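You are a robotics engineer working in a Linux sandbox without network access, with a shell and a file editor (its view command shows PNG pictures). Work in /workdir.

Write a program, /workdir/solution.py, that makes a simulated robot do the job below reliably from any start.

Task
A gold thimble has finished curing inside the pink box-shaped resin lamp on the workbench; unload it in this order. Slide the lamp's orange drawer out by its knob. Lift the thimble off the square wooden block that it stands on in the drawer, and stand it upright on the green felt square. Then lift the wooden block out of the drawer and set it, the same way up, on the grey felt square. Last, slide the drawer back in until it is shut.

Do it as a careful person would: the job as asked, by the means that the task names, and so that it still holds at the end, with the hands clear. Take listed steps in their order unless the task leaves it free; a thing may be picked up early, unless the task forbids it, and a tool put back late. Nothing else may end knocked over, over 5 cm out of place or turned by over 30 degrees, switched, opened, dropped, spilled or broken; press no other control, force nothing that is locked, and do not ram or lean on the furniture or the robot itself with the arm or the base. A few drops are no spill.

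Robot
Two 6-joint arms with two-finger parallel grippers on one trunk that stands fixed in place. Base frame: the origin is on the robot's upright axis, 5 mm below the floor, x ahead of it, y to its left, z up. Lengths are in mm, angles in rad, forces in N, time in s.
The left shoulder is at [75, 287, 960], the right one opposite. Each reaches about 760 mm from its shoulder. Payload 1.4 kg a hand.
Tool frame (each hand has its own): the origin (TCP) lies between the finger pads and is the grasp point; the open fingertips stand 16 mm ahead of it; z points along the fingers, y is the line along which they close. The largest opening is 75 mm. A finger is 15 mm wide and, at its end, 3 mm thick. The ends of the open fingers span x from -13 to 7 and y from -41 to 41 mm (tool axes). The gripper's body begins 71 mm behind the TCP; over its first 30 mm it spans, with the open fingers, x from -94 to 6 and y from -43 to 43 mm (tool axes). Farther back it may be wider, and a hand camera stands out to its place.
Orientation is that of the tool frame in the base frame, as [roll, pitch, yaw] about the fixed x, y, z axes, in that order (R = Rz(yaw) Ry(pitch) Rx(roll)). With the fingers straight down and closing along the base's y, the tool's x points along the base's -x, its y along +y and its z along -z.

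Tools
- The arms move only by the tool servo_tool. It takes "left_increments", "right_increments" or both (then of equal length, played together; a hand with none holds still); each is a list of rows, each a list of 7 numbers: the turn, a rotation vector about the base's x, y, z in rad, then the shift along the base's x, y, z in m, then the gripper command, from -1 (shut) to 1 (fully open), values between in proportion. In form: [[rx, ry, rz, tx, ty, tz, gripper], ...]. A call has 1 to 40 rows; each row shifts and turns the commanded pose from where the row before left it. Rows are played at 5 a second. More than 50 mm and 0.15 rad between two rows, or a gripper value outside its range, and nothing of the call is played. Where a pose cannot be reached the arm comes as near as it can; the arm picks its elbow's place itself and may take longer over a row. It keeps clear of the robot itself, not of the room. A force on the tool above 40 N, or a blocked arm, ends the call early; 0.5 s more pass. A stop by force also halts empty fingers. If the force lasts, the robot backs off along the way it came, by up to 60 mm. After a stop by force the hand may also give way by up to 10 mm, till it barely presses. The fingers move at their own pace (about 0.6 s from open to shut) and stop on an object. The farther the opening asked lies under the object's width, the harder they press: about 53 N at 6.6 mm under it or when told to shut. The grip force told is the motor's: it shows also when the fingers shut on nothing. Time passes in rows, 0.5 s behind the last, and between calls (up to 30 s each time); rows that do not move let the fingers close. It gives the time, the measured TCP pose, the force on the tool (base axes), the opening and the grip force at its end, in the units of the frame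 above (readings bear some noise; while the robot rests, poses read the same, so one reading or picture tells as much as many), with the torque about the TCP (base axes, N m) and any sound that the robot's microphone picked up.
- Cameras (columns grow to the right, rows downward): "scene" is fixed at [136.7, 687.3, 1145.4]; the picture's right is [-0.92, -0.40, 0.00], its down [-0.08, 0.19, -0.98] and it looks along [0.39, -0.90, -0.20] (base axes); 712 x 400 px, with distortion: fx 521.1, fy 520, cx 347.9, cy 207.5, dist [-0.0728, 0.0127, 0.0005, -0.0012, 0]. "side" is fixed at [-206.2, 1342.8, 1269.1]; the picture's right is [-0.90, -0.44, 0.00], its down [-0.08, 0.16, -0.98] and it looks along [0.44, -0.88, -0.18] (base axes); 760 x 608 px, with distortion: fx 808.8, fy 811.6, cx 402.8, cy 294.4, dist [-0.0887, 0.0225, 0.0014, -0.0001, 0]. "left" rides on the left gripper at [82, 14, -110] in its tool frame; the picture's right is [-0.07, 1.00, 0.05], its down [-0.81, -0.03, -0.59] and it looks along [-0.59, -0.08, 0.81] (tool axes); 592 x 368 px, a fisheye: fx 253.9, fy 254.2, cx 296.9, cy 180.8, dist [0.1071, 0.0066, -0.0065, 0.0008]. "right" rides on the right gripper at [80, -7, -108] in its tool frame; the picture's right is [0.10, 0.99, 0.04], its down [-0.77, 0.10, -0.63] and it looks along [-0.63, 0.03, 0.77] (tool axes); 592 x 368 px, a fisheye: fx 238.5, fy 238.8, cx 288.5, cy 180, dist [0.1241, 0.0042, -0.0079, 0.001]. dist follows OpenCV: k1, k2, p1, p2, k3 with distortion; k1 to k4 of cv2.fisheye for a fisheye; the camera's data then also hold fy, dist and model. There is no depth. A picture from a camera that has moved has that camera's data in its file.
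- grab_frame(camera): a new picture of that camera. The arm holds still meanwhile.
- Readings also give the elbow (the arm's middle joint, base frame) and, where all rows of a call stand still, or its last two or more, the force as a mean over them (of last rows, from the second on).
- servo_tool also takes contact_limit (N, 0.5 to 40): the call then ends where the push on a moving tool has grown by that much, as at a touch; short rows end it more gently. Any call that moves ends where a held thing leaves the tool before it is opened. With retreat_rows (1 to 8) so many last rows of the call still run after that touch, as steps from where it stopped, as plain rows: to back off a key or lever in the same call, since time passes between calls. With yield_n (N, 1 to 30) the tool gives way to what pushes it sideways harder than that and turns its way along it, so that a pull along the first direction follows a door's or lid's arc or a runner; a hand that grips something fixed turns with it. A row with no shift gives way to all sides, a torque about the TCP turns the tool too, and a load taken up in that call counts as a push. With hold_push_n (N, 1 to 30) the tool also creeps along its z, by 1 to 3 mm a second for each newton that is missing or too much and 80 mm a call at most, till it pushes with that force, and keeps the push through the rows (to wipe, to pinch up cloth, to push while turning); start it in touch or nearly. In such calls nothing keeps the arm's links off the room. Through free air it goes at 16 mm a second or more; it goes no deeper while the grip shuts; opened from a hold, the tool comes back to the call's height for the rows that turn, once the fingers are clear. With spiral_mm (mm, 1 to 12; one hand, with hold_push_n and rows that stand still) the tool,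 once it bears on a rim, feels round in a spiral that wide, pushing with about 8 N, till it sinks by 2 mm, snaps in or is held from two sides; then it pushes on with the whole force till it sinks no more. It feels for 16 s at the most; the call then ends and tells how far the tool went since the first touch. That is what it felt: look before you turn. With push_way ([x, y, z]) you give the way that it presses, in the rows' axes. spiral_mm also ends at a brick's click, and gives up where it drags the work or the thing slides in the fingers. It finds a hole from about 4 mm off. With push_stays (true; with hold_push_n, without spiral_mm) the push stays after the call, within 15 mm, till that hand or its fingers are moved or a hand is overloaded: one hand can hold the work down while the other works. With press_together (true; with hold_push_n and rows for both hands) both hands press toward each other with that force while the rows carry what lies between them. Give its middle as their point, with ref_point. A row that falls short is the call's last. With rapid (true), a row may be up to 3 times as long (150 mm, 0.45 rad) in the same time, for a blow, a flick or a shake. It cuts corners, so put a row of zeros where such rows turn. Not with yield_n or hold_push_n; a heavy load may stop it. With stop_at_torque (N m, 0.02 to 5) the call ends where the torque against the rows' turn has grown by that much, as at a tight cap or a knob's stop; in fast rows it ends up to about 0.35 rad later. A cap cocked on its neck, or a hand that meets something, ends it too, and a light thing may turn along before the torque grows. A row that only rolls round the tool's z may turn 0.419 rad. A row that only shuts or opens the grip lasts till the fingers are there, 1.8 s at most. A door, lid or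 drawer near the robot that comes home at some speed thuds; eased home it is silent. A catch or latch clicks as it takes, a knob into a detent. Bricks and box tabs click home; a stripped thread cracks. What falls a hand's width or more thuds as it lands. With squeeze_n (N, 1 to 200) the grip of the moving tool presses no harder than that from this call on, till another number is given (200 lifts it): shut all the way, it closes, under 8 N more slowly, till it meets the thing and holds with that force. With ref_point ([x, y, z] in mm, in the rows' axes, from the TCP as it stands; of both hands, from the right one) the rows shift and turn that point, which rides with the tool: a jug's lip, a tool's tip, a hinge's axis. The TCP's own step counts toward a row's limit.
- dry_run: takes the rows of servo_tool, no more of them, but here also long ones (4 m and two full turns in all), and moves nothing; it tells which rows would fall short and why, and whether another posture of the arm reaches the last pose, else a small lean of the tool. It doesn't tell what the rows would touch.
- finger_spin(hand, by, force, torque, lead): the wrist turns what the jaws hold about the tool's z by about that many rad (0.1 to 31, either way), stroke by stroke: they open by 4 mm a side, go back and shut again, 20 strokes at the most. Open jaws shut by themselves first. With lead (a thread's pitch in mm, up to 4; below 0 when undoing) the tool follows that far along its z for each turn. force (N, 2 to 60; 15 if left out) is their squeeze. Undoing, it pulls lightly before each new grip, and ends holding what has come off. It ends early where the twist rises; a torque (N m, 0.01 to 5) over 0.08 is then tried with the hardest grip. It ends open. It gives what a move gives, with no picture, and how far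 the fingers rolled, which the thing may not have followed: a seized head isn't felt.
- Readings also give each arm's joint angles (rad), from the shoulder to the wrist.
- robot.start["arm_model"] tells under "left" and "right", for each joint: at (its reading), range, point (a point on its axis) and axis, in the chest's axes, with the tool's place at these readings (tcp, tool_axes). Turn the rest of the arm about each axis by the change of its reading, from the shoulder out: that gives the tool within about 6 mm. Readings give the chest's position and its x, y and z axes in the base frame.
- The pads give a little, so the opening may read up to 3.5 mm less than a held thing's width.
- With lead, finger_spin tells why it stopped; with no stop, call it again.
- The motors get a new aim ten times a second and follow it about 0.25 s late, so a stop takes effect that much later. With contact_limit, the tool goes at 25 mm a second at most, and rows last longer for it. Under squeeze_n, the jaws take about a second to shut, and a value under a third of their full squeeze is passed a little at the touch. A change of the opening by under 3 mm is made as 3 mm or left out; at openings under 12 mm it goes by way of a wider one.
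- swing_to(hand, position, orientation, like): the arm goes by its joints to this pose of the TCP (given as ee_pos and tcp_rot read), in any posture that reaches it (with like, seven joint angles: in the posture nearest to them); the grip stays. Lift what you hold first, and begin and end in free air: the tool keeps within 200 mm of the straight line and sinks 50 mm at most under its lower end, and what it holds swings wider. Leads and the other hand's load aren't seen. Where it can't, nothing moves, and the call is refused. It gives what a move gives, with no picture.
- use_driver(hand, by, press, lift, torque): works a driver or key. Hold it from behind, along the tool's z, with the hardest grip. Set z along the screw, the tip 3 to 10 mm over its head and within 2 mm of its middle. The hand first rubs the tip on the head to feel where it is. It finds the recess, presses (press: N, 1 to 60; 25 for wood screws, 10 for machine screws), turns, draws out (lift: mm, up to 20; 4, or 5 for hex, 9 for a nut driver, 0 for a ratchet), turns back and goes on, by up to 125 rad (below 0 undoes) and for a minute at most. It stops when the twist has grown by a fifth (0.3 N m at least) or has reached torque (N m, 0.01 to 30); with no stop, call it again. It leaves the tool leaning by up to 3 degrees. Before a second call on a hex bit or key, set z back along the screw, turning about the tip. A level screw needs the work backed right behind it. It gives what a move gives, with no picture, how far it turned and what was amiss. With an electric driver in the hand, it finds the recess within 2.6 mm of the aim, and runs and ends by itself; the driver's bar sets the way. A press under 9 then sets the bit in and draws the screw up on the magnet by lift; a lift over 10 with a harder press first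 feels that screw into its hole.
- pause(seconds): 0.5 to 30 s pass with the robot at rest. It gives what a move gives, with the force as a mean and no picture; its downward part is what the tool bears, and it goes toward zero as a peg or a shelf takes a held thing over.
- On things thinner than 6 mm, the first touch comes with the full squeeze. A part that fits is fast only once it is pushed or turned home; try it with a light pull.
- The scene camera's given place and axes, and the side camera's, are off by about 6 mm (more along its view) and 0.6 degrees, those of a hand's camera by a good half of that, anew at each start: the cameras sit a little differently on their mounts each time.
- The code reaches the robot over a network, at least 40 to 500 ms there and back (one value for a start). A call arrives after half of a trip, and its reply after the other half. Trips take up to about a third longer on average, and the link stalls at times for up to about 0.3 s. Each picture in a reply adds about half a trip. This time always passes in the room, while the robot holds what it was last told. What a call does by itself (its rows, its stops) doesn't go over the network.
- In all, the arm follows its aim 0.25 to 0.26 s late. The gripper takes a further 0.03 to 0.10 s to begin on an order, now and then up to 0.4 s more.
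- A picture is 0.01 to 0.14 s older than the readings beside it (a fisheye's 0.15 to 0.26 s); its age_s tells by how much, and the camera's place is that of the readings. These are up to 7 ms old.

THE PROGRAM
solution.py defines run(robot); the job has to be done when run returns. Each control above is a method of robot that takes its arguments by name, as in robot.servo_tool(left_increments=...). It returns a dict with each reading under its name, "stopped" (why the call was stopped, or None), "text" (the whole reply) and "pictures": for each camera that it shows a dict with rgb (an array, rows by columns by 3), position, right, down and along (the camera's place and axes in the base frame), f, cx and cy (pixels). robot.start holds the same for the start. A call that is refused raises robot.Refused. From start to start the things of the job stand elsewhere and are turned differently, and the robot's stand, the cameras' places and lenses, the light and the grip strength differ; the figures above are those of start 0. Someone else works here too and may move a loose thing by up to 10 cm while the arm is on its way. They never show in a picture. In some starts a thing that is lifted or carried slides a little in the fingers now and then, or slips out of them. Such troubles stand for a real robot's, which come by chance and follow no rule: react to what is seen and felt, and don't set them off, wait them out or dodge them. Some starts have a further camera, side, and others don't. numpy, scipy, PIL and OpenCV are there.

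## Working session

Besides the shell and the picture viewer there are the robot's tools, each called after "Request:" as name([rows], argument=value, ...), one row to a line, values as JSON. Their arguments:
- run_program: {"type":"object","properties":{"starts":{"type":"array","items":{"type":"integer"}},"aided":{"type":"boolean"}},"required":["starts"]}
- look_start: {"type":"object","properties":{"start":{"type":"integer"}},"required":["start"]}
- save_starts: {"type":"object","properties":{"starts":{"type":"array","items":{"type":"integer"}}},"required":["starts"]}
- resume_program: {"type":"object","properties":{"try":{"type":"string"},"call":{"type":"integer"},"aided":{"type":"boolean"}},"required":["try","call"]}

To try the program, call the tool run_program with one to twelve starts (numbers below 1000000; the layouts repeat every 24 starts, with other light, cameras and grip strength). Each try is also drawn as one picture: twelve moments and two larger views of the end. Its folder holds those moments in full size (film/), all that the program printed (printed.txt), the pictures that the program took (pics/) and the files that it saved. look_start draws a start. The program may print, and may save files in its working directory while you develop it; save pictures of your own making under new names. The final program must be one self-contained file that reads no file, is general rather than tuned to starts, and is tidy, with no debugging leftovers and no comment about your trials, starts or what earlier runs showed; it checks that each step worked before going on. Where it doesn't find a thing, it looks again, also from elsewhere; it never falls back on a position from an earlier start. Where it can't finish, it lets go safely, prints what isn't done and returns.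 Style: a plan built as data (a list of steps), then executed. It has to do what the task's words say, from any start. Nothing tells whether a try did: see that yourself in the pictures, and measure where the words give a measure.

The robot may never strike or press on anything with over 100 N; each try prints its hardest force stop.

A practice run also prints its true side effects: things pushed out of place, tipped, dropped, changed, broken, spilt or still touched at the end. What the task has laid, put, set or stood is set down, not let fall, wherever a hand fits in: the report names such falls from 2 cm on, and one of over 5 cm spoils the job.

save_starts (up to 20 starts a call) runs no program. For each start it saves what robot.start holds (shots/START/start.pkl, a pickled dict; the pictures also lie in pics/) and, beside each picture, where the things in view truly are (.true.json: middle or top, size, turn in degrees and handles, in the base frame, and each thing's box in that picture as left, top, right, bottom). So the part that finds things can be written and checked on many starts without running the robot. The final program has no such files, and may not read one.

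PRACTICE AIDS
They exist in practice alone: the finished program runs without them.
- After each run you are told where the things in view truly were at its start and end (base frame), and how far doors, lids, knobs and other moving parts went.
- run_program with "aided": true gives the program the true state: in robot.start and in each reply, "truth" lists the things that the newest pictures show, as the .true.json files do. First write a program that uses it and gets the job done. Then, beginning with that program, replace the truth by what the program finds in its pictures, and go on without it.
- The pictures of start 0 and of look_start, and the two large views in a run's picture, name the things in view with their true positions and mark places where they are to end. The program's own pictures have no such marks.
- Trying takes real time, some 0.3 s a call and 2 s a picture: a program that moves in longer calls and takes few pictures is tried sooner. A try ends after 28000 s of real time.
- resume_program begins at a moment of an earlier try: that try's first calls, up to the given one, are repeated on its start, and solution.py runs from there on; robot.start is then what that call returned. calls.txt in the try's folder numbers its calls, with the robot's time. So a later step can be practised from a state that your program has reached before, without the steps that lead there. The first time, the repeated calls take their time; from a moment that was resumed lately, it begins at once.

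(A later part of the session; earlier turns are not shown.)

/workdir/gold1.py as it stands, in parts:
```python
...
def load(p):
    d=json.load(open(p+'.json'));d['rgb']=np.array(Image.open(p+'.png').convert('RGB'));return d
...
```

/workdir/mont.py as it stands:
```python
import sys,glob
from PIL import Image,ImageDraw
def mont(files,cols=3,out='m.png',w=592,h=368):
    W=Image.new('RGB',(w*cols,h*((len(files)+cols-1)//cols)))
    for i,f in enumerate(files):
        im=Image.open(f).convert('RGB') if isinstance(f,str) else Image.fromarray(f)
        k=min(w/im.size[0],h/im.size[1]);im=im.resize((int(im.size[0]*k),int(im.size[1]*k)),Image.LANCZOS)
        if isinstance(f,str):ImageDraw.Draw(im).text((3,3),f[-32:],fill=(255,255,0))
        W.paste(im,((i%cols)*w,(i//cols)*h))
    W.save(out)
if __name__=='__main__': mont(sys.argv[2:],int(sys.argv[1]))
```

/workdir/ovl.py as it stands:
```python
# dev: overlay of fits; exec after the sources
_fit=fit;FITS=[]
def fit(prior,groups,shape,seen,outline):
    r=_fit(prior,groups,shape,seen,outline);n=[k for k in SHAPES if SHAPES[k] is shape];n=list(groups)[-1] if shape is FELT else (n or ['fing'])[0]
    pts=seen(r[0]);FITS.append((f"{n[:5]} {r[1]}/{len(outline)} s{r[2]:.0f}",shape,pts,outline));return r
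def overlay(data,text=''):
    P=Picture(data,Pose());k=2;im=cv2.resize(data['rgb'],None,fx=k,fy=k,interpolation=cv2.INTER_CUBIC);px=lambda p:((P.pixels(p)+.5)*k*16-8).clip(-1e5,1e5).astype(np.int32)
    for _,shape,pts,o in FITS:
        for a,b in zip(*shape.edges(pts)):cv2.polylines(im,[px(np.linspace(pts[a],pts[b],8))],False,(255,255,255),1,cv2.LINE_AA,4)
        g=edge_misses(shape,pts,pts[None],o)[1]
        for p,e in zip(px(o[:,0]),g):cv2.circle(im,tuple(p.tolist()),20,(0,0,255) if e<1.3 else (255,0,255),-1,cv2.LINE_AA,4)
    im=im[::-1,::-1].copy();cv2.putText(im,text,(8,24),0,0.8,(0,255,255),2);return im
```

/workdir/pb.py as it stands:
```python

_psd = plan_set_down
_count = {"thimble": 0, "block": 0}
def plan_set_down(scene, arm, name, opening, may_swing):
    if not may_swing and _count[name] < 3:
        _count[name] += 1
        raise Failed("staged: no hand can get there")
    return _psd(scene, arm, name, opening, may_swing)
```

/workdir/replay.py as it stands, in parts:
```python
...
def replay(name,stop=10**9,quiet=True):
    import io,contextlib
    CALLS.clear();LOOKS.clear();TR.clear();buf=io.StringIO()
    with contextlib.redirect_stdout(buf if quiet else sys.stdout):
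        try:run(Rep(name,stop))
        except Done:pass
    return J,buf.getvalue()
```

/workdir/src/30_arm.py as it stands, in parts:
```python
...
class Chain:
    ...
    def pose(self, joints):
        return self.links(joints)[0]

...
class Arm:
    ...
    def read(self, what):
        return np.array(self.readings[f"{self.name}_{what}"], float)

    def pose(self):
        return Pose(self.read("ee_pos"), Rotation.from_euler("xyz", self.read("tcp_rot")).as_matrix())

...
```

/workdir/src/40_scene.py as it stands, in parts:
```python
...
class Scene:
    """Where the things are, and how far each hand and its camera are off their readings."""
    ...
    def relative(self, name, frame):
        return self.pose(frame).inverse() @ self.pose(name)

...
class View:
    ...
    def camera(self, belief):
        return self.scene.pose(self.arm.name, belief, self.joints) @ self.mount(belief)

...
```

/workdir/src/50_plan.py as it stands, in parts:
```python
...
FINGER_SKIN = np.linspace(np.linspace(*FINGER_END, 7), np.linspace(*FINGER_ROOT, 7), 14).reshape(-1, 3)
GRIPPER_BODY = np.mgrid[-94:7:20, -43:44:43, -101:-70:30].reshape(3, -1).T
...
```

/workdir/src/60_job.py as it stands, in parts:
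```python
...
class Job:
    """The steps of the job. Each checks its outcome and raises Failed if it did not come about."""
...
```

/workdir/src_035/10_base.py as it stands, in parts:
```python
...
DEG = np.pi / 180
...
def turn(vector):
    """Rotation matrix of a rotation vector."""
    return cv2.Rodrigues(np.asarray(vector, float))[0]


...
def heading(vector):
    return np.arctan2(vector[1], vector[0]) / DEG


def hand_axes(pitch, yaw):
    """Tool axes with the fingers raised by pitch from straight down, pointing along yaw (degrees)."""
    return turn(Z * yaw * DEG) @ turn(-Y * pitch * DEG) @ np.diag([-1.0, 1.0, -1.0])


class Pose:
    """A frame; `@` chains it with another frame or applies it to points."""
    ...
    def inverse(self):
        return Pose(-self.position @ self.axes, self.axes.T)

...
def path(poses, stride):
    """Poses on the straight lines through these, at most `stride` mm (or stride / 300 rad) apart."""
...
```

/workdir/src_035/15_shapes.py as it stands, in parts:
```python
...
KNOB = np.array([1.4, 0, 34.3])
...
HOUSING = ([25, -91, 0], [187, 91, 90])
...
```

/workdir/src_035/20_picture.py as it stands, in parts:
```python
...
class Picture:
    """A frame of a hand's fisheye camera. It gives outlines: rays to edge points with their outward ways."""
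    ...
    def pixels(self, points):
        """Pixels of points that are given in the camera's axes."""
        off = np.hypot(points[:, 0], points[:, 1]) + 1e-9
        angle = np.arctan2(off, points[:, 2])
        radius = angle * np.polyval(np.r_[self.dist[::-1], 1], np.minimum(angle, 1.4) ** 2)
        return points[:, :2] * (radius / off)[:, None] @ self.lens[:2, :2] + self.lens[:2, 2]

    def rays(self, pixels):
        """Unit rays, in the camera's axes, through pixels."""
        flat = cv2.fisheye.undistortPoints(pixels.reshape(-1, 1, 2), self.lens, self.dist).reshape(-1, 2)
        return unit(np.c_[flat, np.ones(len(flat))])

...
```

```bash
cd /workdir && sed -n '/Done: see that the block does not/,/Done: slide the drawer shut/p' runs/040_start456790/dev.txt | grep -E "^  L" | cut -c1-150; cat show.py | head -30; ls runs/040_start456790/film; cat st.py
```

```text
  L65 l | drawe 85/130 s2, green 46/46 s0, lamp 38/40 s3, thimb 15/31 s0 B0.00 | jump drawe 3.3 green 3.9 lamp 3.7 | slide 98.7 lamp [662.3  48.3   3.
  L66 l | drawe 24/29 s0, lamp 69/74 s1 B0.00 | jump drawe 1.0 lamp 1.5 | slide 97.6 lamp [661.3  48.4   4. ]
  L67 l | drawe 19/25 s0, lamp 64/71 s1 B0.00 | jump lamp 1.8 | slide 97.3 lamp [660.9  48.7   4.1]
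  L68 l | lamp 67/74 s1 B0.00 | jump lamp 13.8 | slide 97.3 lamp [660.8  48.7   4.2]
  L69 r | fing 108/239 s0, drawe 132/143 s4, green 99/101 s1, lamp 22/25 s0, thimb 28/37 s1 B0.00 | jump drawe 5.6 green 2.7 lamp 5.1 thimb 3.8 | slid
  L70 r | fing 89/191 s0, drawe 160/198 s0, green 62/67 s0, thimb 33/44 s0 B0.00 | jump drawe 1.4 green 0.9 thimb 1.1 | slide 97.2 lamp [661.9  50.8  
  L71 r | fing 95/203 s0, drawe 167/224 s1, green 54/60 s1 B0.00 | jump drawe 0.6 green 0.6 | slide 97.3 lamp [661.6  50.4   3.9]
  L72 r | drawe 143/179 s0, lamp 15/22 s0 B0.00 | jump drawe 0.5 lamp 2.8 | slide 81.2 lamp [664.   50.4   3.4]
  L73 l | drawe 36/96 s10, drawe 19/96 s0, lamp 68/75 s1 B0.00 | jump lamp 2.2 | slide 80.4 lamp [662.7  51.1   3.6]
  L74 r | drawe 148/184 s0, lamp 26/27 s0 B0.00 | jump drawe 0.5 lamp 1.2 | slide 60.1 lamp [663.8  50.5   3.5]
  L75 l | drawe 78/135 s2, lamp 70/74 s6 B0.00 | jump drawe 3.6 lamp 1.6 | slide 58.8 lamp [660.5  52.9   3.5]
  L76 r | drawe 148/184 s0, lamp 28/32 s0 B0.00 | jump drawe 0.5 lamp 1.4 | slide 51.6 lamp [662.4  52.1   3.7]
  L77 l | drawe 104/124 s0, lamp 70/75 s1 B0.00 | jump drawe 0.7 lamp 1.4 | slide 50.7 lamp [661.   52.9   3.7]
  L78 r | drawe 138/179 s0, lamp 35/47 s0 B0.00 | jump drawe 1.1 lamp 1.7 | slide 28.3 lamp [662.7  51.7   3.7]
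  L79 l | drawe 129/135 s0, lamp 69/75 s1 B0.00 | jump drawe 0.5 lamp 0.9 | slide 27.6 lamp [662.1  51.9   3.7]
  L80 r | drawe 149/189 s0, lamp 44/52 s0 B0.00 | jump drawe 0.7 lamp 0.9 | slide 6.9 lamp [662.7  51.    3.9]
  L81 l | drawe 118/121 s0, lamp 70/74 s1 B0.00 | jump drawe 0.9 lamp 0.9 | slide 6.9 lamp [662.9  51.    4. ]
  L82 r | drawe 190/230 s0, lamp 48/55 s2 B0.00 | jump drawe 1.2 lamp 6.0 | slide 1.3 lamp [668.7  50.7   4.8]
  L83 l | drawe 149/151 s1, lamp 67/74 s1 B0.00 | jump drawe 1.7 lamp 1.8 | slide 1.8 lamp [668.8  51.3   4.7]
  L84 r | drawe 196/238 s0, lamp 47/54 s3 B0.00 | jump drawe 0.2 lamp 3.6 | slide 0.4 lamp [672.1  51.7   5.3]
  L85 l | drawe 151/153 s1, lamp 63/71 s2 B0.00 | jump drawe 0.4 lamp 1.0 | slide 1.0 lamp [672.7  51.8   5.4]
  L86 r | drawe 197/234 s0, lamp 44/54 s3 B0.00 | jump drawe 0.8 lamp 3.8 | slide -0.6 lamp [676.3  52.8   6.3]
  L87 l | drawe 152/153 s0, lamp 65/67 s2 B0.00 | jump drawe 0.5 lamp 0.3 | slide 0.1 lamp [676.7  53.    6.3]
  L88 r | drawe 193/236 s0, lamp 47/55 s2 B0.00 | jump drawe 0.6 lamp 2.6 | slide -0.9 lamp [678.8  53.2   6.7]
  L89 l | drawe 153/154 s0, lamp 62/65 s1 B0.00 | jump drawe 1.0 lamp 0.4 | slide -0.3 lamp [678.6  53.6   6.9]
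  L90 l | drawe 188/193 s1, lamp 54/62 s1 B0.00 | jump drawe 14.5 lamp 14.8 | slide 0.3 lamp [677.6  54.4   6.8]
  L91 l | fing 147/180 s0, drawe 73/75 s0, green 38/43 s0, lamp 7/13 s0, block 63/66 s1 B0.56 | jump block 5.2 drawe 5.2 green 6.7 | slide 0.2 lamp [6
import pickle,sys,cv2,numpy as np
from mont import mont
LOG=pickle.load(open(f'runs/{sys.argv[1]}/log.pkl','rb'))[0]
ims=[]
for i in ([int(a) for a in sys.argv[2:]] or range(len(LOG))):
    o=LOG[i];c,p=list(o['pictures'].items())[0];im=p['rgb']
    if c in('left','right'):im=im[::-1,::-1]
    im=im.copy();cv2.putText(im,f"{i} {c} {o['tag']}",(5,15),0,0.5,(0,255,255),1);ims.append(im)
mont(ims,3)
00_0s.png
01_17s.png
02_45s.png
03_65s.png
04_93s.png
05_112s.png
06_151s.png
07_182s.png
08_232s.png
09_283s.png
10_355s.png
11_413s.png
# st.py RUN : drawer strokes (est slide/lamp, forces, hands)
import sys,re,pickle,numpy as np
for run in sys.argv[1:]:
    C,L,S=pickle.load(open(f'runs/{run}/log.pkl','rb'));T=[l for l in open(f'runs/{run}/dev.txt') if re.match(r'  L\d',l)];k=-1;R={};print('==',run)
    for i,c in enumerate(C):
        if c[0]=='servo':R=c[2];a=c[1]
        else:
            k+=1
            if R and 20<R['right_grip_width']<24 and R['left_grip_width']<5 and c[1]['camera']=='left':
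                d=np.array(a.get('right_increments',[[0]*7]))[:,3:6].sum(0)*1000
                print(i,'t%.0f'%R['time'],'cmd %.0f'%d[0],re.sub(r' +',' ',T[k].split('| slide')[1].strip()),'R',np.round(R['right_ee_pos']),np.round(R['right_ft_force']),'L',np.round(R['left_ee_pos']),np.round(R['left_ft_force']))
```

```bash
cd /workdir && python st.py 040_start456790 | tail -9; python - <<'EOF'
import pickle,numpy as np,cv2,glob
for f in sorted(glob.glob('src/[1-5]*.py')):exec(compile(open(f).read(),f,'exec'))
C,L,S=pickle.load(open('runs/040_start456790/log.pkl','rb'))
ims=[L[i][1]['rgb'][::-1,::-1] for i in (82,83,88,89)]
cv2.imwrite('m.png',np.vstack([np.hstack(ims[:2]),np.hstack(ims[2:])])[...,::-1])
# hand pose in the lamp frame at L82
k=-1
for c in C:
    if c[0]=='grab':
        k+=1
        if k in(71,80,82,88):
            cp,ca,P,_,_=S['cams'][k];o=c[2];p=o['pictures']['right']
            tool=Pose(R['right_ee_pos'],Rotation.from_euler('xyz',R['right_tcp_rot']).as_matrix())
            mount=Picture(p,tool).mount;hand=Pose(cp,ca)@mount.inverse();h=Pose(*P['lamp']).inverse()@hand
            f=FINGER_SKIN+Y*R['right_grip_width']/2;f=np.vstack([f,f*(1,-1,1)])
            for nm,pts in(('finger',f),('body',GRIPPER_BODY),('cam',mount.position[None])):
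                q=h@pts;out=np.maximum(HOUSING[0]-q,q-HOUSING[1]);d=np.linalg.norm(out.clip(0),axis=1)+out.max(1).clip(max=0)
                print(k,nm,d.min().round(1),pts[d.argmin()].round(),q[d.argmin()].round())
            print('  hand in drawer',(Pose(*P['drawer']).inverse()@hand).position.round(1))
    else:R=c[2]
EOF
```

```text
192 t346 cmd 25 80.4 lamp [662.7 51.1 3.6] R [574.  54. 902.] [-9. -6.  2.] L [697. 106. 952.] [-3.  2. 17.]
195 t349 cmd 20 58.8 lamp [660.5 52.9 3.5] R [596.  56. 902.] [-11.  -7.   1.] L [697. 106. 952.] [-4.  0. 15.]
198 t352 cmd 9 50.7 lamp [661. 52.9 3.7] R [604.  57. 902.] [-15.  -8.   2.] L [697. 106. 952.] [-4.  2. 16.]
201 t356 cmd 25 27.6 lamp [662.1 51.9 3.7] R [628.  59. 902.] [-14.  -7.   1.] L [697. 106. 952.] [-4.  1. 17.]
204 t359 cmd 22 6.9 lamp [662.9 51. 4. ] R [649.  60. 902.] [-12.  -7.   2.] L [697. 106. 952.] [-5.  2. 16.]
207 t365 cmd 11 1.8 lamp [668.8 51.3 4.7] R [661.  61. 903.] [-6. -4.  2.] L [696. 106. 952.] [-3.  1. 16.]
210 t369 cmd 6 1.0 lamp [672.7 51.8 5.4] R [666.  61. 902.] [-13.  -6.   0.] L [696. 106. 952.] [-3.  1. 16.]
213 t373 cmd 5 0.1 lamp [676.7 53. 6.3] R [672.  63. 902.] [-17.  -9.   3.] L [696. 106. 952.] [-2.  1. 17.]
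216 t377 cmd 4 -0.3 lamp [678.6 53.6 6.9] R [675.  63. 902.] [-4. -2.  2.] L [696. 106. 952.] [-2.  1. 16.]
71 finger 107.3 [-7. 22. 15.] [-82.  15.  55.]
71 body 112.1 [-94 -43 -71] [ -84. -118.   95.]
71 cam 258.4 [  84.  -14. -107.] [-233.  -24.   44.]
  hand in drawer [-0.7 -4.7 43.4]
80 finger 11.5 [-7. 13. 15.] [13. 13. 44.]
80 body 24.8 [-94 -43 -71] [  16. -114.   90.]
80 cam 161.6 [  84.  -14. -107.] [-137.  -23.   43.]
  hand in drawer [ 4.9 -0.6 39.2]
82 finger 5.6 [-7. 13. 15.] [19. 13. 45.]
82 body 22.8 [-74 -43 -71] [   6. -104.   81.]
82 cam 156.2 [  84.  -14. -107.] [-131.  -21.   43.]
  hand in drawer [ 4.9 -0.3 39.8]
88 finger 2.6 [-7. 13. 15.] [22. 12. 44.]
88 body 22.8 [-74 -43 -71] [   6. -104.   80.]
88 cam 154.0 [  84.  -14. -107.] [-129.  -17.   44.]
  hand in drawer [ 5.5 -0.4 39. ]
```

View /workdir/m.png

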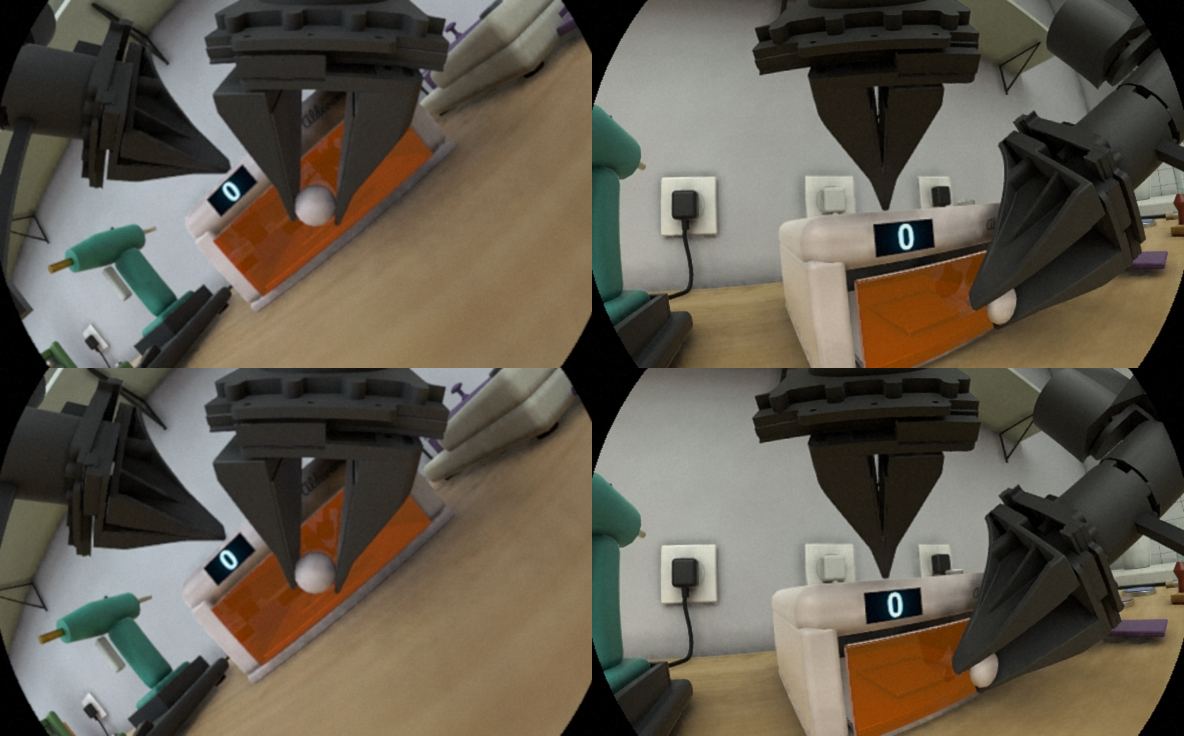

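```bash
cd /workdir && cat > cl.py <<'EOF'
# clearance of right hand to the housing at the last closing stroke vs. how far the lamp moved in the slow strokes
import pickle,numpy as np,cv2,glob,re,os,sys
for f in sorted(glob.glob('src/[1-5]*.py')):exec(compile(open(f).read(),f,'exec'))
rows=[]
for d in sorted(glob.glob('runs/0[1-9]*')):
    if not os.path.exists(d+'/log.pkl') or d<'runs/016':continue
    try:C,L,S=pickle.load(open(d+'/log.pkl','rb'))
    except Exception:continue
    if 'cams' not in S:continue
    k=-1;R=None;E=[]
    for c in C:
        if c[0]=='grab':
            k+=1
            if R and 19<R['right_grip_width']<24 and R['left_grip_width']<5 and c[1]['camera']=='right' and k<len(S['cams']):
                cp,ca,P,car=S['cams'][k][:4]
                if car['block']=='drawer':continue
                p=c[2]['pictures']['right'];tool=Pose(R['right_ee_pos'],Rotation.from_euler('xyz',R['right_tcp_rot']).as_matrix())
                mount=tool.inverse()@Pose(p['position'],np.array([p['right'],p['down'],p['along']],float).T);hand=Pose(cp,ca)@mount.inverse()
                E.append((Pose(*P['lamp']),Pose(*P['drawer']).inverse()@hand,np.linalg.norm(P['lamp'][0]-P['drawer'][0])))
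        else:R=c[2]
    E=[e for e in E if e[2]<12]
    if len(E)<2:continue
    h=E[-1][1];f=FINGER_SKIN+Y*10.6;f=np.vstack([f,f*(1,-1,1)]);o=[]
    for pts in(f[f[:,2]>0],f[f[:,2]<-15],GRIPPER_BODY):
        q=h@pts;out=np.maximum(HOUSING[0]-q,q-HOUSING[1]);dd=np.linalg.norm(out.clip(0),axis=1)+out.max(1).clip(max=0);o.append('%.1f'%dd.min())
    rows.append((np.linalg.norm(E[-1][0].position-E[0][0].position),d[5:],len(E),o,'pitch %.0f yaw %.0f'%(np.arccos(-h.axes[2,2])/DEG,heading(h.axes[:,2])),'yx %.2f'%h.axes[0,1]))
for r in sorted(rows)[::-1][:40]:print('%.1f'%r[0],*r[1:])
print(len(rows))
EOF
python cl.py
```

```text
16.3 040_start456790 5 ['3.5', '4.3', '23.5'] pitch 59 yaw 34 yx 0.04
11.9 016_start17 4 ['10.7', '16.4', '45.7'] pitch 54 yaw 14 yx 0.23
9.5 019_start209 4 ['4.6', '-0.9', '20.9'] pitch 47 yaw 32 yx -0.08
3.7 023_start261 3 ['16.9', '16.4', '23.9'] pitch 54 yaw 31 yx -0.00
3.5 019_start211 3 ['8.6', '6.9', '16.6'] pitch 53 yaw 32 yx 0.01
3.0 023_start242 3 ['10.1', '9.5', '23.0'] pitch 53 yaw 31 yx 0.01
3.0 034_start1015 3 ['5.1', '2.9', '14.2'] pitch 53 yaw 33 yx -0.01
2.9 028_start2419 4 ['10.8', '10.2', '21.3'] pitch 53 yaw 31 yx 0.02
2.8 022_start5 3 ['6.5', '7.1', '26.4'] pitch 60 yaw 35 yx 0.02
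2.7 028_start2413 2 ['14.7', '15.6', '25.7'] pitch 54 yaw 29 yx 0.01
2.6 024_start261 3 ['16.5', '16.1', '23.1'] pitch 54 yaw 31 yx 0.00
2.2 028_start2402 3 ['4.7', '4.5', '16.5'] pitch 53 yaw 31 yx 0.01
2.1 022_start7 4 ['9.0', '6.6', '18.7'] pitch 53 yaw 33 yx -0.00
2.1 029_start2416 3 ['13.5', '12.8', '24.2'] pitch 54 yaw 32 yx 0.00
2.0 029_start2421 4 ['15.0', '14.1', '20.3'] pitch 54 yaw 32 yx 0.00
1.8 022_start20 2 ['15.4', '15.4', '21.2'] pitch 54 yaw 31 yx 0.00
1.7 029_start2414 3 ['-2.8', '-4.1', '7.2'] pitch 53 yaw 32 yx -0.00
1.7 023_start241 2 ['14.9', '16.3', '29.2'] pitch 55 yaw 29 yx -0.00
1.7 019_start210 2 ['2.6', '2.4', '14.9'] pitch 54 yaw 31 yx 0.01
1.7 028_start2420 3 ['12.3', '11.7', '25.1'] pitch 53 yaw 32 yx 0.01
1.5 023_start263 2 ['9.6', '9.5', '22.6'] pitch 54 yaw 31 yx 0.01
1.4 019_start201 2 ['7.2', '8.1', '33.0'] pitch 49 yaw 19 yx 0.12
1.4 023_start243 4 ['12.8', '11.4', '22.5'] pitch 54 yaw 33 yx -0.00
1.4 021_start13 2 ['10.3', '10.8', '19.7'] pitch 55 yaw 31 yx -0.00
1.3 024_start1 3 ['10.7', '11.4', '20.0'] pitch 55 yaw 30 yx 0.00
1.1 019_start204 3 ['-2.3', '-3.9', '8.6'] pitch 53 yaw 32 yx 0.01
1.1 033_start3002 2 ['14.8', '15.6', '25.6'] pitch 55 yaw 30 yx 0.00
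0.9 040_start14 2 ['7.0', '7.7', '20.8'] pitch 55 yaw 30 yx 0.00
0.9 033_start3003 3 ['10.6', '9.7', '22.9'] pitch 53 yaw 32 yx 0.01
0.9 028_start2412 2 ['13.1', '13.8', '19.9'] pitch 55 yaw 31 yx -0.01
0.8 022_start209 2 ['9.0', '5.3', '25.2'] pitch 47 yaw 28 yx -0.00
0.8 023_start240 3 ['6.1', '5.5', '18.1'] pitch 53 yaw 31 yx 0.01
0.8 023_start246 3 ['12.3', '12.3', '26.0'] pitch 54 yaw 30 yx 0.02
0.8 023_start262 2 ['12.4', '12.3', '22.8'] pitch 54 yaw 31 yx 0.00
0.7 019_start207 3 ['5.3', '5.2', '18.6'] pitch 53 yaw 30 yx 0.01
0.6 016_start26 2 ['11.9', '12.8', '26.9'] pitch 55 yaw 30 yx 0.01
0.5 023_start244 3 ['6.7', '6.0', '17.6'] pitch 55 yaw 33 yx -0.02
0.5 019_start203 2 ['11.6', '16.9', '32.2'] pitch 59 yaw 25 yx 0.00
0.5 031_start3000 3 ['12.8', '11.8', '23.4'] pitch 53 yaw 32 yx 0.00
0.5 016_start34 2 ['11.1', '13.8', '30.0'] pitch 61 yaw 32 yx 0.03
56
```

```bash
cd /workdir && python - <<'EOF'
import glob
for f in sorted(glob.glob('src/[1-5]*.py')):exec(compile(open(f).read(),f,'exec'))
for roll in (28,36,46):
  for pitch in (40,43,46,49,52,55):
    axes=turn(X*roll*DEG)@hand_axes(pitch,0);h=Pose(KNOB-6*axes[:,2],axes)
    f=FINGER_SKIN+Y*10.6;f=np.vstack([f,f*(1,-1,1)]);o=[]
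    for pts in(f[f[:,2]>0],f[f[:,2]<-15],GRIPPER_BODY):
        q=h@pts;out=np.maximum(HOUSING[0]-q,q-HOUSING[1]);dd=np.linalg.norm(out.clip(0),axis=1)+out.max(1).clip(max=0);o.append('%.1f %s'%(dd.min(),q[dd.argmin()].round()))
    print(roll,pitch,'p %.0f y %.0f'%(np.arccos(-h.axes[2,2])/DEG,heading(h.axes[:,2])),o,'cam z',(h@[84,-14,-107])[2].round(),(h@[80,0,-108])[2].round())
EOF
cat replay.py | head -30
```

```text
28 40 p 47 y 29 ['11.3 [14.  2. 52.]', '7.1 [ 18. -58.  89.]', '24.5 [  9. -88. 108.]'] cam z 56.0 66.0
28 43 p 50 y 27 ['12.1 [13.  2. 53.]', '11.1 [ 14. -58.  90.]', '28.7 [  3. -88. 108.]'] cam z 50.0 60.0
28 46 p 52 y 24 ['12.3 [13. 10. 38.]', '13.8 [ 11. -10.  76.]', '33.1 [ -3. -88. 108.]'] cam z 44.0 53.0
28 49 p 55 y 22 ['12.2 [13. 10. 39.]', '16.0 [  9. -11.  77.]', '37.4 [  5. -95. 121.]'] cam z 37.0 47.0
28 52 p 57 y 20 ['12.2 [13.  9. 39.]', '18.3 [  7. -11.  77.]', '41.2 [ -1. -95. 121.]'] cam z 31.0 41.0
28 55 p 60 y 18 ['12.2 [13.  9. 40.]', '20.5 [  4. -11.  77.]', '45.3 [ -8. -95. 121.]'] cam z 24.0 34.0
36 40 p 52 y 35 ['11.3 [14. -0. 53.]', '6.5 [ 18. -71.  87.]', '18.4 [  9. -97.  95.]'] cam z 52.0 63.0
36 43 p 54 y 32 ['12.1 [13. -1. 53.]', '11.0 [ 14. -71.  87.]', '23.2 [  18. -106.  106.]'] cam z 47.0 58.0
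36 46 p 56 y 30 ['12.3 [13.  9. 40.]', '13.8 [ 11. -16.  75.]', '26.5 [  11. -106.  107.]'] cam z 41.0 52.0
36 49 p 58 y 27 ['12.2 [13.  9. 40.]', '16.0 [  9. -16.  75.]', '30.5 [   5. -106.  107.]'] cam z 35.0 46.0
36 52 p 60 y 25 ['12.2 [13.  9. 41.]', '18.3 [  7. -17.  75.]', '35.0 [  -1. -106.  107.]'] cam z 29.0 40.0
36 55 p 62 y 22 ['12.2 [13.  8. 41.]', '20.5 [  4. -17.  75.]', '39.9 [  -8. -106.  107.]'] cam z 23.0 34.0
46 40 p 58 y 41 ['11.3 [14. -3. 52.]', '5.4 [ 20. -87.  90.]', '22.6 [   9. -107.   77.]'] cam z 47.0 59.0
46 43 p 59 y 38 ['12.1 [13. -4. 53.]', '10.7 [ 14. -87.  91.]', '26.5 [  18. -116.   87.]'] cam z 42.0 54.0
46 46 p 61 y 35 ['12.3 [13.  8. 41.]', '13.8 [ 11. -23.  71.]', '29.4 [  11. -117.   87.]'] cam z 37.0 49.0
46 49 p 63 y 32 ['12.2 [13.  8. 41.]', '16.0 [  9. -23.  71.]', '33.0 [   5. -117.   88.]'] cam z 32.0 44.0
46 52 p 65 y 29 ['12.2 [13.  7. 42.]', '18.3 [  7. -23.  72.]', '37.2 [  -1. -117.   88.]'] cam z 27.0 39.0
46 55 p 67 y 27 ['12.2 [13.  7. 42.]', '20.5 [  4. -24.  72.]', '41.8 [  -8. -117.   88.]'] cam z 21.0 34.0
# replay.py RUN [stop_call] : run current sources on a logged run's replies (exec 'hook' afterwards via -i)
import sys,glob,pickle
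for f in sorted(glob.glob('src/*.py'))+['ovl.py','dev.py']:exec(compile(open(f).read(),f,'exec'))
REPLAY=1
class Done(BaseException):pass
class Rep:
    class Refused(Exception):pass
    def __init__(s,run,stop=10**9):s.C,_,s.start=pickle.load(open(f'runs/{run}/log.pkl','rb'));s.i=0;s.stop=stop
    def nxt(s,k):
        if s.i>=min(s.stop,len(s.C)) or s.C[s.i][0]!=k:raise Done()
        s.i+=1;return s.C[s.i-1][2]
    def servo_tool(s,**k):return s.nxt('servo')
    def grab_frame(s,**k):return s.nxt('grab')
_init=Job.__init__
def init(s,r):
    global J;J=s;_init(s,r)
Job.__init__=init
def replay(name,stop=10**9,quiet=True):
    import io,contextlib
    CALLS.clear();LOOKS.clear();TR.clear();buf=io.StringIO()
    with contextlib.redirect_stdout(buf if quiet else sys.stdout):
        try:run(Rep(name,stop))
        except Done:pass
    return J,buf.getvalue()
```

View /workdir/runs/040_start456790/film/10_355s.png

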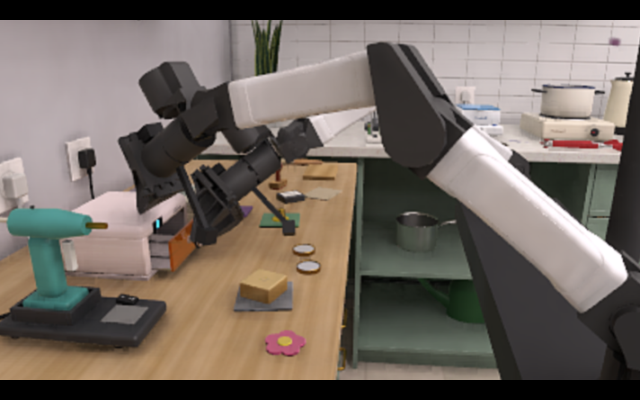

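```bash
cd /workdir && cat > cl2.py <<'EOF'
exec(open('replay.py').read());exec(open('pb.py').read())
import sys
_st=Job.stroke
def stroke(J,length,stride):
    r=_st(J,length,stride);S=J.scene;h=S.relative('right','lamp');f=FINGER_SKIN+Y*10.6;f=np.vstack([f,f*(1,-1,1)]);o=[]
    for pts in(f[f[:,2]>0],f[f[:,2]<-15],GRIPPER_BODY):
        q=h@pts;out=np.maximum(HOUSING[0]-q,q-HOUSING[1]);dd=np.linalg.norm(out.clip(0),axis=1)+out.max(1).clip(max=0);o.append('%.1f %s'%(dd.min(),q[dd.argmin()].round()))
    print('%.0f'%length,'%.1f'%S.slide,S.relative('right','drawer').position,'p %.0f y %.0f'%(np.arccos(-h.axes[2,2])/DEG,heading(h.axes[:,2])),o,S.belief['right mount'],file=sys.stderr);return r
Job.stroke=stroke
replay('040_start456790')
EOF
time python cl2.py
```

```text
25 12.6 [-3.6 -3.5 37.3] p 63 y 33 ['25.2 [-0. -9. 25.]', '28.3 [ -3. -45.  49.]', '41.2 [  -6. -118.   86.]'] [-4.6  4.1  5.  -0.   0.1  0. ]
40 51.3 [-4.  -4.1 36.8] p 63 y 34 ['64.3 [-39.  -9.  24.]', '67.1 [-42. -45.  49.]', '74.3 [ -44. -119.   86.]'] [-4.6  4.1  5.  -0.   0.1  0. ]
39 86.9 [-3.3 -3.2 37.1] p 63 y 33 ['99.2 [-74.  -9.  24.]', '102.3 [-77. -45.  49.]', '108.3 [ -80. -118.   86.]'] [-4.6  4.1  5.  -0.   0.1  0. ]
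13 99.4 [-3.3 -3.2 36.8] p 63 y 33 ['111.8 [-87.  -9.  24.]', '115.1 [-90. -45.  49.]', '121.0 [ -93. -118.   86.]'] [-4.6  4.1  5.  -0.   0.1  0. ]
-25 80.4 [-1.5 -4.1 36.8] p 60 y 36 ['91.4 [-66.  -9.  23.]', '92.0 [-67. -45.  49.]', '93.9 [ -65. -117.   88.]'] [-4.8  4.5  4.7  0.2  0.2  0.1]
-20 58.8 [-1.  -4.2 36.6] p 60 y 36 ['69.2 [-44.  -9.  23.]', '69.5 [-45. -45.  49.]', '72.0 [ -42. -118.   87.]'] [-4.8  4.5  4.7  0.2  0.3  0.1]
-9 50.7 [-1.2 -4.4 36.4] p 60 y 36 ['61.5 [-36.  -9.  23.]', '61.8 [-37. -45.  48.]', '65.1 [ -34. -118.   87.]'] [-4.8  4.5  4.7  0.2  0.3  0.1]
-25 27.6 [-1.8 -4.  36.9] p 60 y 36 ['38.8 [-14.  -9.  23.]', '39.1 [-14. -45.  49.]', '45.0 [ -11. -117.   87.]'] [-4.8  4.5  4.7  0.1  0.3  0.1]
-22 6.9 [-2.  -3.8 36.7] p 60 y 36 ['18.4 [ 7. 10. 42.]', '18.7 [  6. -17.  77.]', '31.1 [   8. -117.   87.]'] [-4.8  4.5  4.7  0.1  0.3  0.1]
-11 1.8 [-1.8 -3.7 37.3] p 60 y 36 ['12.8 [12.  9. 43.]', '13.3 [ 12. -17.  78.]', '28.9 [  13. -117.   88.]'] [-4.8  4.5  4.7  0.1  0.2  0.1]
-6 1.0 [-1.8 -4.  37.1] p 60 y 35 ['12.0 [13.  9. 42.]', '12.5 [ 13. -17.  77.]', '29.4 [  13. -118.   87.]'] [-4.8  4.5  4.7  0.1  0.2  0.1]
-5 0.1 [-1.5 -3.5 36.5] p 60 y 34 ['10.6 [14.  9. 42.]', '11.5 [ 13. -17.  77.]', '29.3 [  12. -117.   87.]'] [-4.8  4.5  4.7  0.1  0.2  0.1]
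-4 -0.3 [-1.  -3.4 36.6] p 60 y 34 ['9.6 [15.  9. 42.]', '10.6 [ 14. -17.  77.]', '29.1 [  13. -117.   87.]'] [-4.8  4.5  4.7  0.1  0.2  0.1]

real	0m33.345s
user	0m34.077s
sys	0m1.370s
```

```bash
cd /workdir && cat > cl2.py <<'EOF'
exec(open('replay.py').read());exec(open('pb.py').read())
import sys
_l=Scene.look;IM=[]
def lk(S,arm):
    V=_l(S,arm)
    if len(LOOKS)-1 in(82,83):
        h=S.pose('right');f=FINGER_SKIN+Y*10.6;f=np.vstack([f,f*(1,-1,1)]);c=V.camera(S.belief).inverse()
        im=cv2.resize(np.clip(LOOKS[-1][1]['rgb'].astype(float)**.7*5.5,0,255).astype(np.uint8),None,fx=3,fy=3,interpolation=cv2.INTER_CUBIC)
        edge=np.vstack([np.linspace((25,-91,90),(25,91,90),60),np.linspace((25,-91,90),(187,-91,90),50),np.linspace((25,-91,90),(25,-91,0),30)])
        for pts,col in((h@f[::3],(255,0,0)),(h@GRIPPER_BODY,(0,255,0)),(S.pose('lamp')@edge,(0,100,255))):
            for p in V.picture.pixels(c@pts):cv2.circle(im,tuple((p*3+1).astype(int).tolist()),2,col,-1)
        IM.append(im[::-1,::-1]);print((S.relative('lamp','right')@edge[:30:4]).round(),file=sys.stderr)
    return V
Scene.look=lk
replay('040_start456790',210)
cv2.imwrite('m.png',np.hstack([IM[0][:760,560:1500],IM[1][200:960,950:1776]])[...,::-1])
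EOF
python cl2.py
```

```text
[[-90. -23. -51.]
 [-84. -14. -45.]
 [-78.  -6. -38.]
 [-71.   3. -32.]
 [-65.  11. -26.]
 [-59.  20. -20.]
 [-52.  29. -14.]
 [-46.  37.  -7.]]
[[-90. -23. -50.]
 [-84. -14. -44.]
 [-78.  -6. -38.]
 [-71.   3. -32.]
 [-65.  12. -26.]
 [-59.  20. -19.]
 [-53.  29. -13.]
 [-46.  37.  -7.]]
```

View /workdir/m.png

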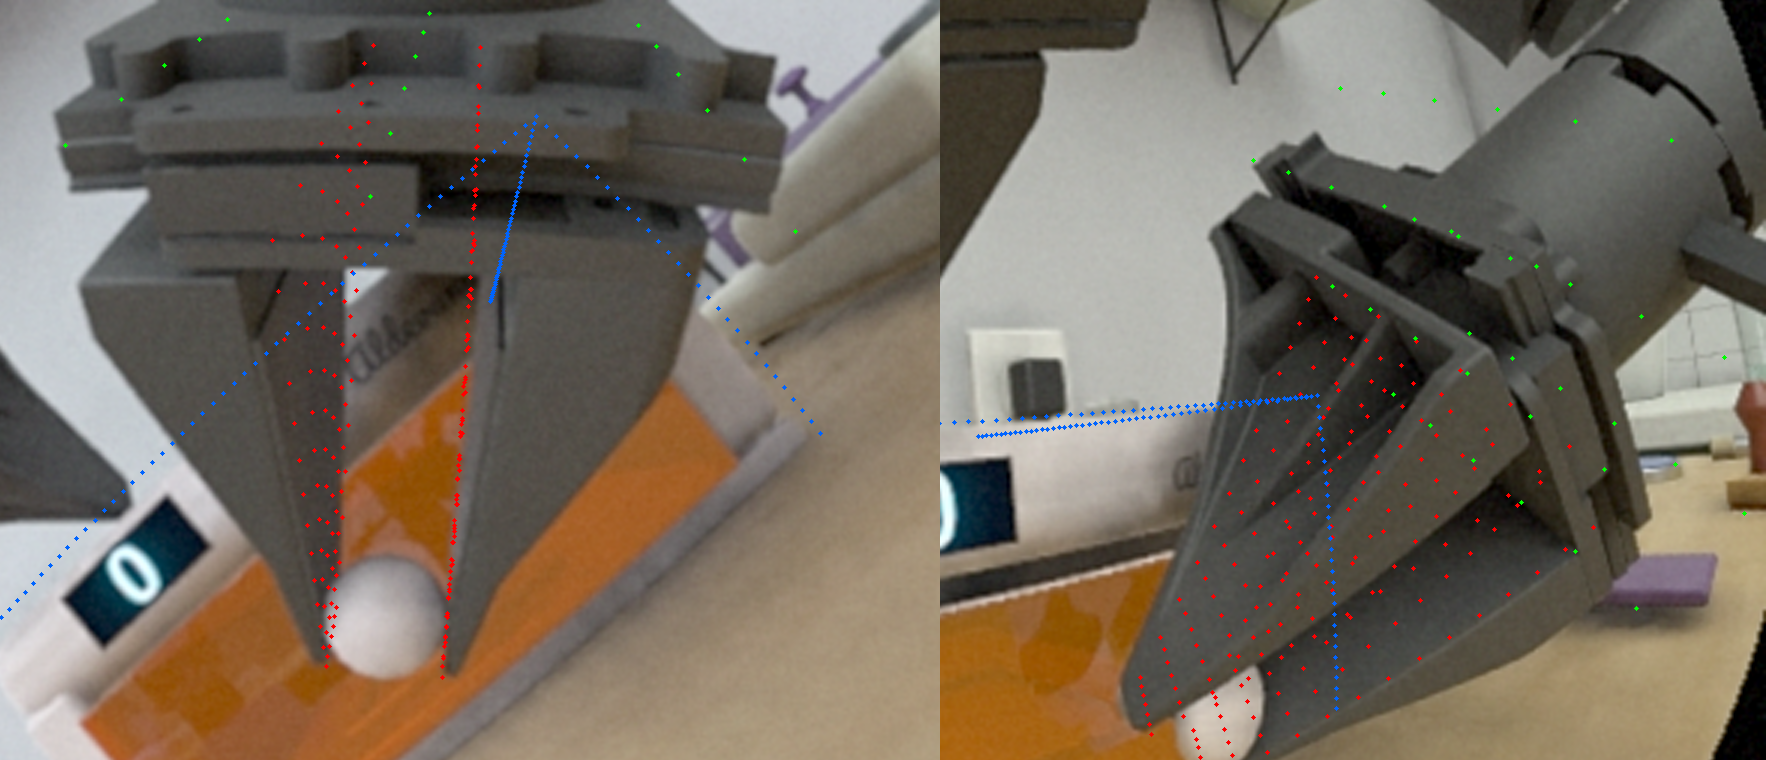

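```bash
cd /workdir && cat > cl2.py <<'EOF'
exec(open('replay.py').read());exec(open('pb.py').read())
import sys
_l=Scene.look;IM=[]
def lk(S,arm):
    V=_l(S,arm);k=len(LOOKS)-1
    if k in(82,83):
        c=S.pose('right').inverse()@V.camera(S.belief)
        pts={82:[(82,285),(145,203),(90,340),(705,232),(672,378)],83:[(1212,235),(1258,195),(1487,345),(1530,440),(1228,290),(1210,450),(1257,168),(1122,690)]}[k]
        for u,v in pts:
            U,W=(u+560,v) if k==82 else (u-940+950,v+200)
            px=np.array([(1775-U-1)/3,(1103-W-1)/3]);r=c.axes@V.picture.rays(px)[0]
            print(k,(u,v),*[c.position+r*(val-c.position[ax])/r[ax] for ax,val in ([(0,6.3),(0,0),(0,-10)] if k==82 else [(1,15),(1,25),(1,32),(1,36),(1,43)])],file=sys.stderr)
    return V
Scene.look=lk
replay('040_start456790',210)
EOF
python cl2.py
```

```text
82 (82, 285) [  6.3  34.1 -60.8] [  0.   37.8 -57.2] [-10.   43.9 -51.6]
82 (145, 203) [  6.3  23.9 -70.6] [  0.   26.8 -67.9] [-10.   31.4 -63.6]
82 (90, 340) [  6.3  35.2 -53. ] [  0.   39.1 -48.8] [-10.   45.3 -42.1]
82 (705, 232) [  6.3 -33.7 -69.7] [  0.  -35.8 -66.9] [-10.  -39.  -62.5]
82 (672, 378) [  6.3 -34.3 -51.5] [  0.  -36.4 -47.2] [-10.  -39.8 -40.2]
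83 (1212, 235) [-138.1   15.   -58.5] [-114.8   25.   -54.7] [-98.5  32.  -52. ] [-89.2  36.  -50.5] [-72.9  43.  -47.8]
83 (1258, 195) [-139.8   15.   -78.5] [-116.4   25.   -72.7] [-99.9  32.  -68.6] [-90.6  36.  -66.3] [-74.1  43.  -62.2]
83 (1487, 345) [-19.6  15.  -71. ] [ -8.5  25.  -66. ] [ -0.7  32.  -62.4] [  3.8  36.  -60.4] [ 11.6  43.  -56.8]
83 (1530, 440) [  3.9  15.  -61.1] [ 12.7  25.  -57. ] [ 18.8  32.  -54.2] [ 22.3  36.  -52.5] [ 28.4  43.  -49.7]
83 (1228, 290) [-101.3   15.   -47.5] [-81.8  25.  -44.8] [-68.1  32.  -42.9] [-60.3  36.  -41.9] [-46.6  43.  -40. ]
83 (1210, 450) [-46.8  15.  -18. ] [-32.9  25.  -18.3] [-23.1  32.  -18.6] [-17.6  36.  -18.7] [ -7.8  43.  -18.9]
83 (1257, 168) [-158.6   15.   -88.2] [-133.2   25.   -81.4] [-115.4   32.   -76.6] [-105.3   36.   -73.9] [-87.5  43.  -69.1]
83 (1122, 690) [-2.  15.  17.2] [ 7.3 25.  13.2] [13.9 32.  10.5] [17.6 36.   8.9] [24.2 43.   6.1]
```

```bash
cd /workdir && python - <<'EOF'
import glob
for f in sorted(glob.glob('src/[1-5]*.py')):exec(compile(open(f).read(),f,'exec'))
ROOT=np.linspace([(-94,0,-53),(6,0,-53)],[(-94,24,-53),(6,24,-53)],5,axis=1);END=np.linspace([(-7, 0, 15), (6, 0, 16)], [(-7, 2.6, 15), (6, 2.6, 16)], 5, axis=1)
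HULL=np.linspace(np.linspace(*END,7),np.linspace(*ROOT,7),40).reshape(-1,3)
sec=[(-7,15,2.6),(-34,-21.6,11),(-55,-38,18),(-75,-47,22),(-94,-53,24),(-94,-63,24)]
VIS=np.vstack([np.linspace((a[0],a[2]*s,a[1]),(b[0],b[2]*s,b[1]),10) for a,b in zip(sec,sec[1:]) for s in np.linspace(0,1,6)])
for roll in (28,36,41,46,50):
  for pitch in (40,43,46,49,52):
    axes=turn(X*roll*DEG)@hand_axes(pitch,0);h=Pose(KNOB-6*axes[:,2],axes);o=[]
    for F in(FINGER_SKIN,HULL,VIS):
        f=F+Y*10.6;pts=np.vstack([f,f*(1,-1,1)])
        q=h@pts;out=np.maximum(HOUSING[0]-q,q-HOUSING[1]);dd=np.linalg.norm(out.clip(0),axis=1)+out.max(1).clip(max=0);o.append('%.1f %s'%(dd.min(),q[dd.argmin()].round()))
    print(roll,pitch,'p %.0f y %.0f'%(np.arccos(-h.axes[2,2])/DEG,heading(h.axes[:,2])),o)
EOF
for d in runs/02[389]* runs/03[134]* runs/040*; do [ -f $d/dev.txt ] && echo $d $(tac $d/dev.txt | grep -B0 -A1 -m1 "grip r (0,) None 3" | tail -1 | grep -o "pitch.*yaw [-0-9]*") $(tac $d/dev.txt | grep -m1 -o "lamp \[.*"); done | cut -c6- | column -c 200
```

```text
28 40 p 47 y 29 ['7.1 [ 18. -58.  89.]', '-3.4 [ 28. -59.  85.]', '4.1 [ 22. -66.  92.]']
28 43 p 50 y 27 ['11.1 [ 14. -58.  90.]', '-0.0 [ 25. -61.  88.]', '8.3 [ 17. -67.  93.]']
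28 46 p 52 y 24 ['12.3 [13. 10. 38.]', '4.0 [ 21. -62.  89.]', '12.3 [13. 10. 38.]']
28 49 p 55 y 22 ['12.2 [13. 10. 39.]', '8.1 [ 17. -62.  90.]', '12.2 [13. 10. 39.]']
28 52 p 57 y 20 ['12.2 [13.  9. 39.]', '12.2 [13.  9. 39.]', '12.2 [13.  9. 39.]']
36 40 p 52 y 35 ['6.5 [ 18. -71.  87.]', '-5.8 [ 31. -73.  84.]', '-1.0 [ 26. -80.  88.]']
36 43 p 54 y 32 ['11.0 [ 14. -71.  87.]', '-1.8 [ 27. -76.  87.]', '2.7 [ 23. -83.  92.]']
36 46 p 56 y 30 ['12.3 [13.  9. 40.]', '2.5 [ 22. -79.  90.]', '7.2 [ 19. -85.  94.]']
36 49 p 58 y 27 ['12.2 [13.  9. 40.]', '7.4 [ 18. -80.  91.]', '12.0 [ 15. -87.  97.]']
36 52 p 60 y 25 ['12.2 [13.  9. 41.]', '12.2 [13.  9. 41.]', '12.2 [13.  9. 41.]']
41 40 p 55 y 38 ['5.6 [ 20. -88.  91.]', '-7.0 [ 32. -82.  81.]', '-3.4 [ 28. -87.  84.]']
41 43 p 56 y 35 ['10.8 [ 14. -82.  86.]', '-3.1 [ 28. -87.  86.]', '-0.2 [ 26. -91.  87.]']
41 46 p 58 y 32 ['12.3 [13.  9. 40.]', '1.6 [ 23. -91.  88.]', '4.2 [ 21. -93.  90.]']
41 49 p 60 y 30 ['12.2 [13.  8. 41.]', '6.9 [ 18. -91.  89.]', '9.3 [ 17. -95.  92.]']
41 52 p 62 y 27 ['12.2 [13.  8. 41.]', '12.2 [13.  8. 41.]', '12.2 [13.  8. 41.]']
46 40 p 58 y 41 ['5.4 [ 20. -87.  90.]', '-7.2 [ 33. -81.  83.]', '-4.5 [ 30. -86.  84.]']
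46 43 p 59 y 38 ['10.7 [ 14. -87.  91.]', '-3.1 [ 28. -84.  86.]', '-0.9 [ 27. -90.  87.]']
46 46 p 61 y 35 ['12.3 [13.  8. 41.]', '1.3 [ 24. -89.  90.]', '3.1 [ 22. -92.  89.]']
46 49 p 63 y 32 ['12.2 [13.  8. 41.]', '6.8 [ 18. -90.  91.]', '8.3 [ 18. -95.  91.]']
46 52 p 65 y 29 ['12.2 [13.  7. 42.]', '12.2 [13.  7. 42.]', '12.2 [13.  7. 42.]']
50 40 p 61 y 42 ['5.4 [ 20. -90.  84.]', '-7.5 [ 33. -81.  81.]', '-4.5 [ 30. -84.  85.]']
50 43 p 62 y 39 ['10.7 [ 14. -91.  85.]', '-3.6 [ 29. -86.  85.]', '-1.6 [ 27. -88.  88.]']
50 46 p 63 y 36 ['12.3 [13.  8. 42.]', '1.2 [ 24. -92.  90.]', '2.1 [ 23. -92.  91.]']
50 49 p 65 y 34 ['12.2 [13.  7. 42.]', '6.8 [ 18. -90.  89.]', '7.7 [ 18. -92.  92.]']
50 52 p 67 y 31 ['12.2 [13.  7. 42.]', '12.2 [13.  7. 42.]', '12.2 [13.  7. 42.]']bash: column: command not found
```

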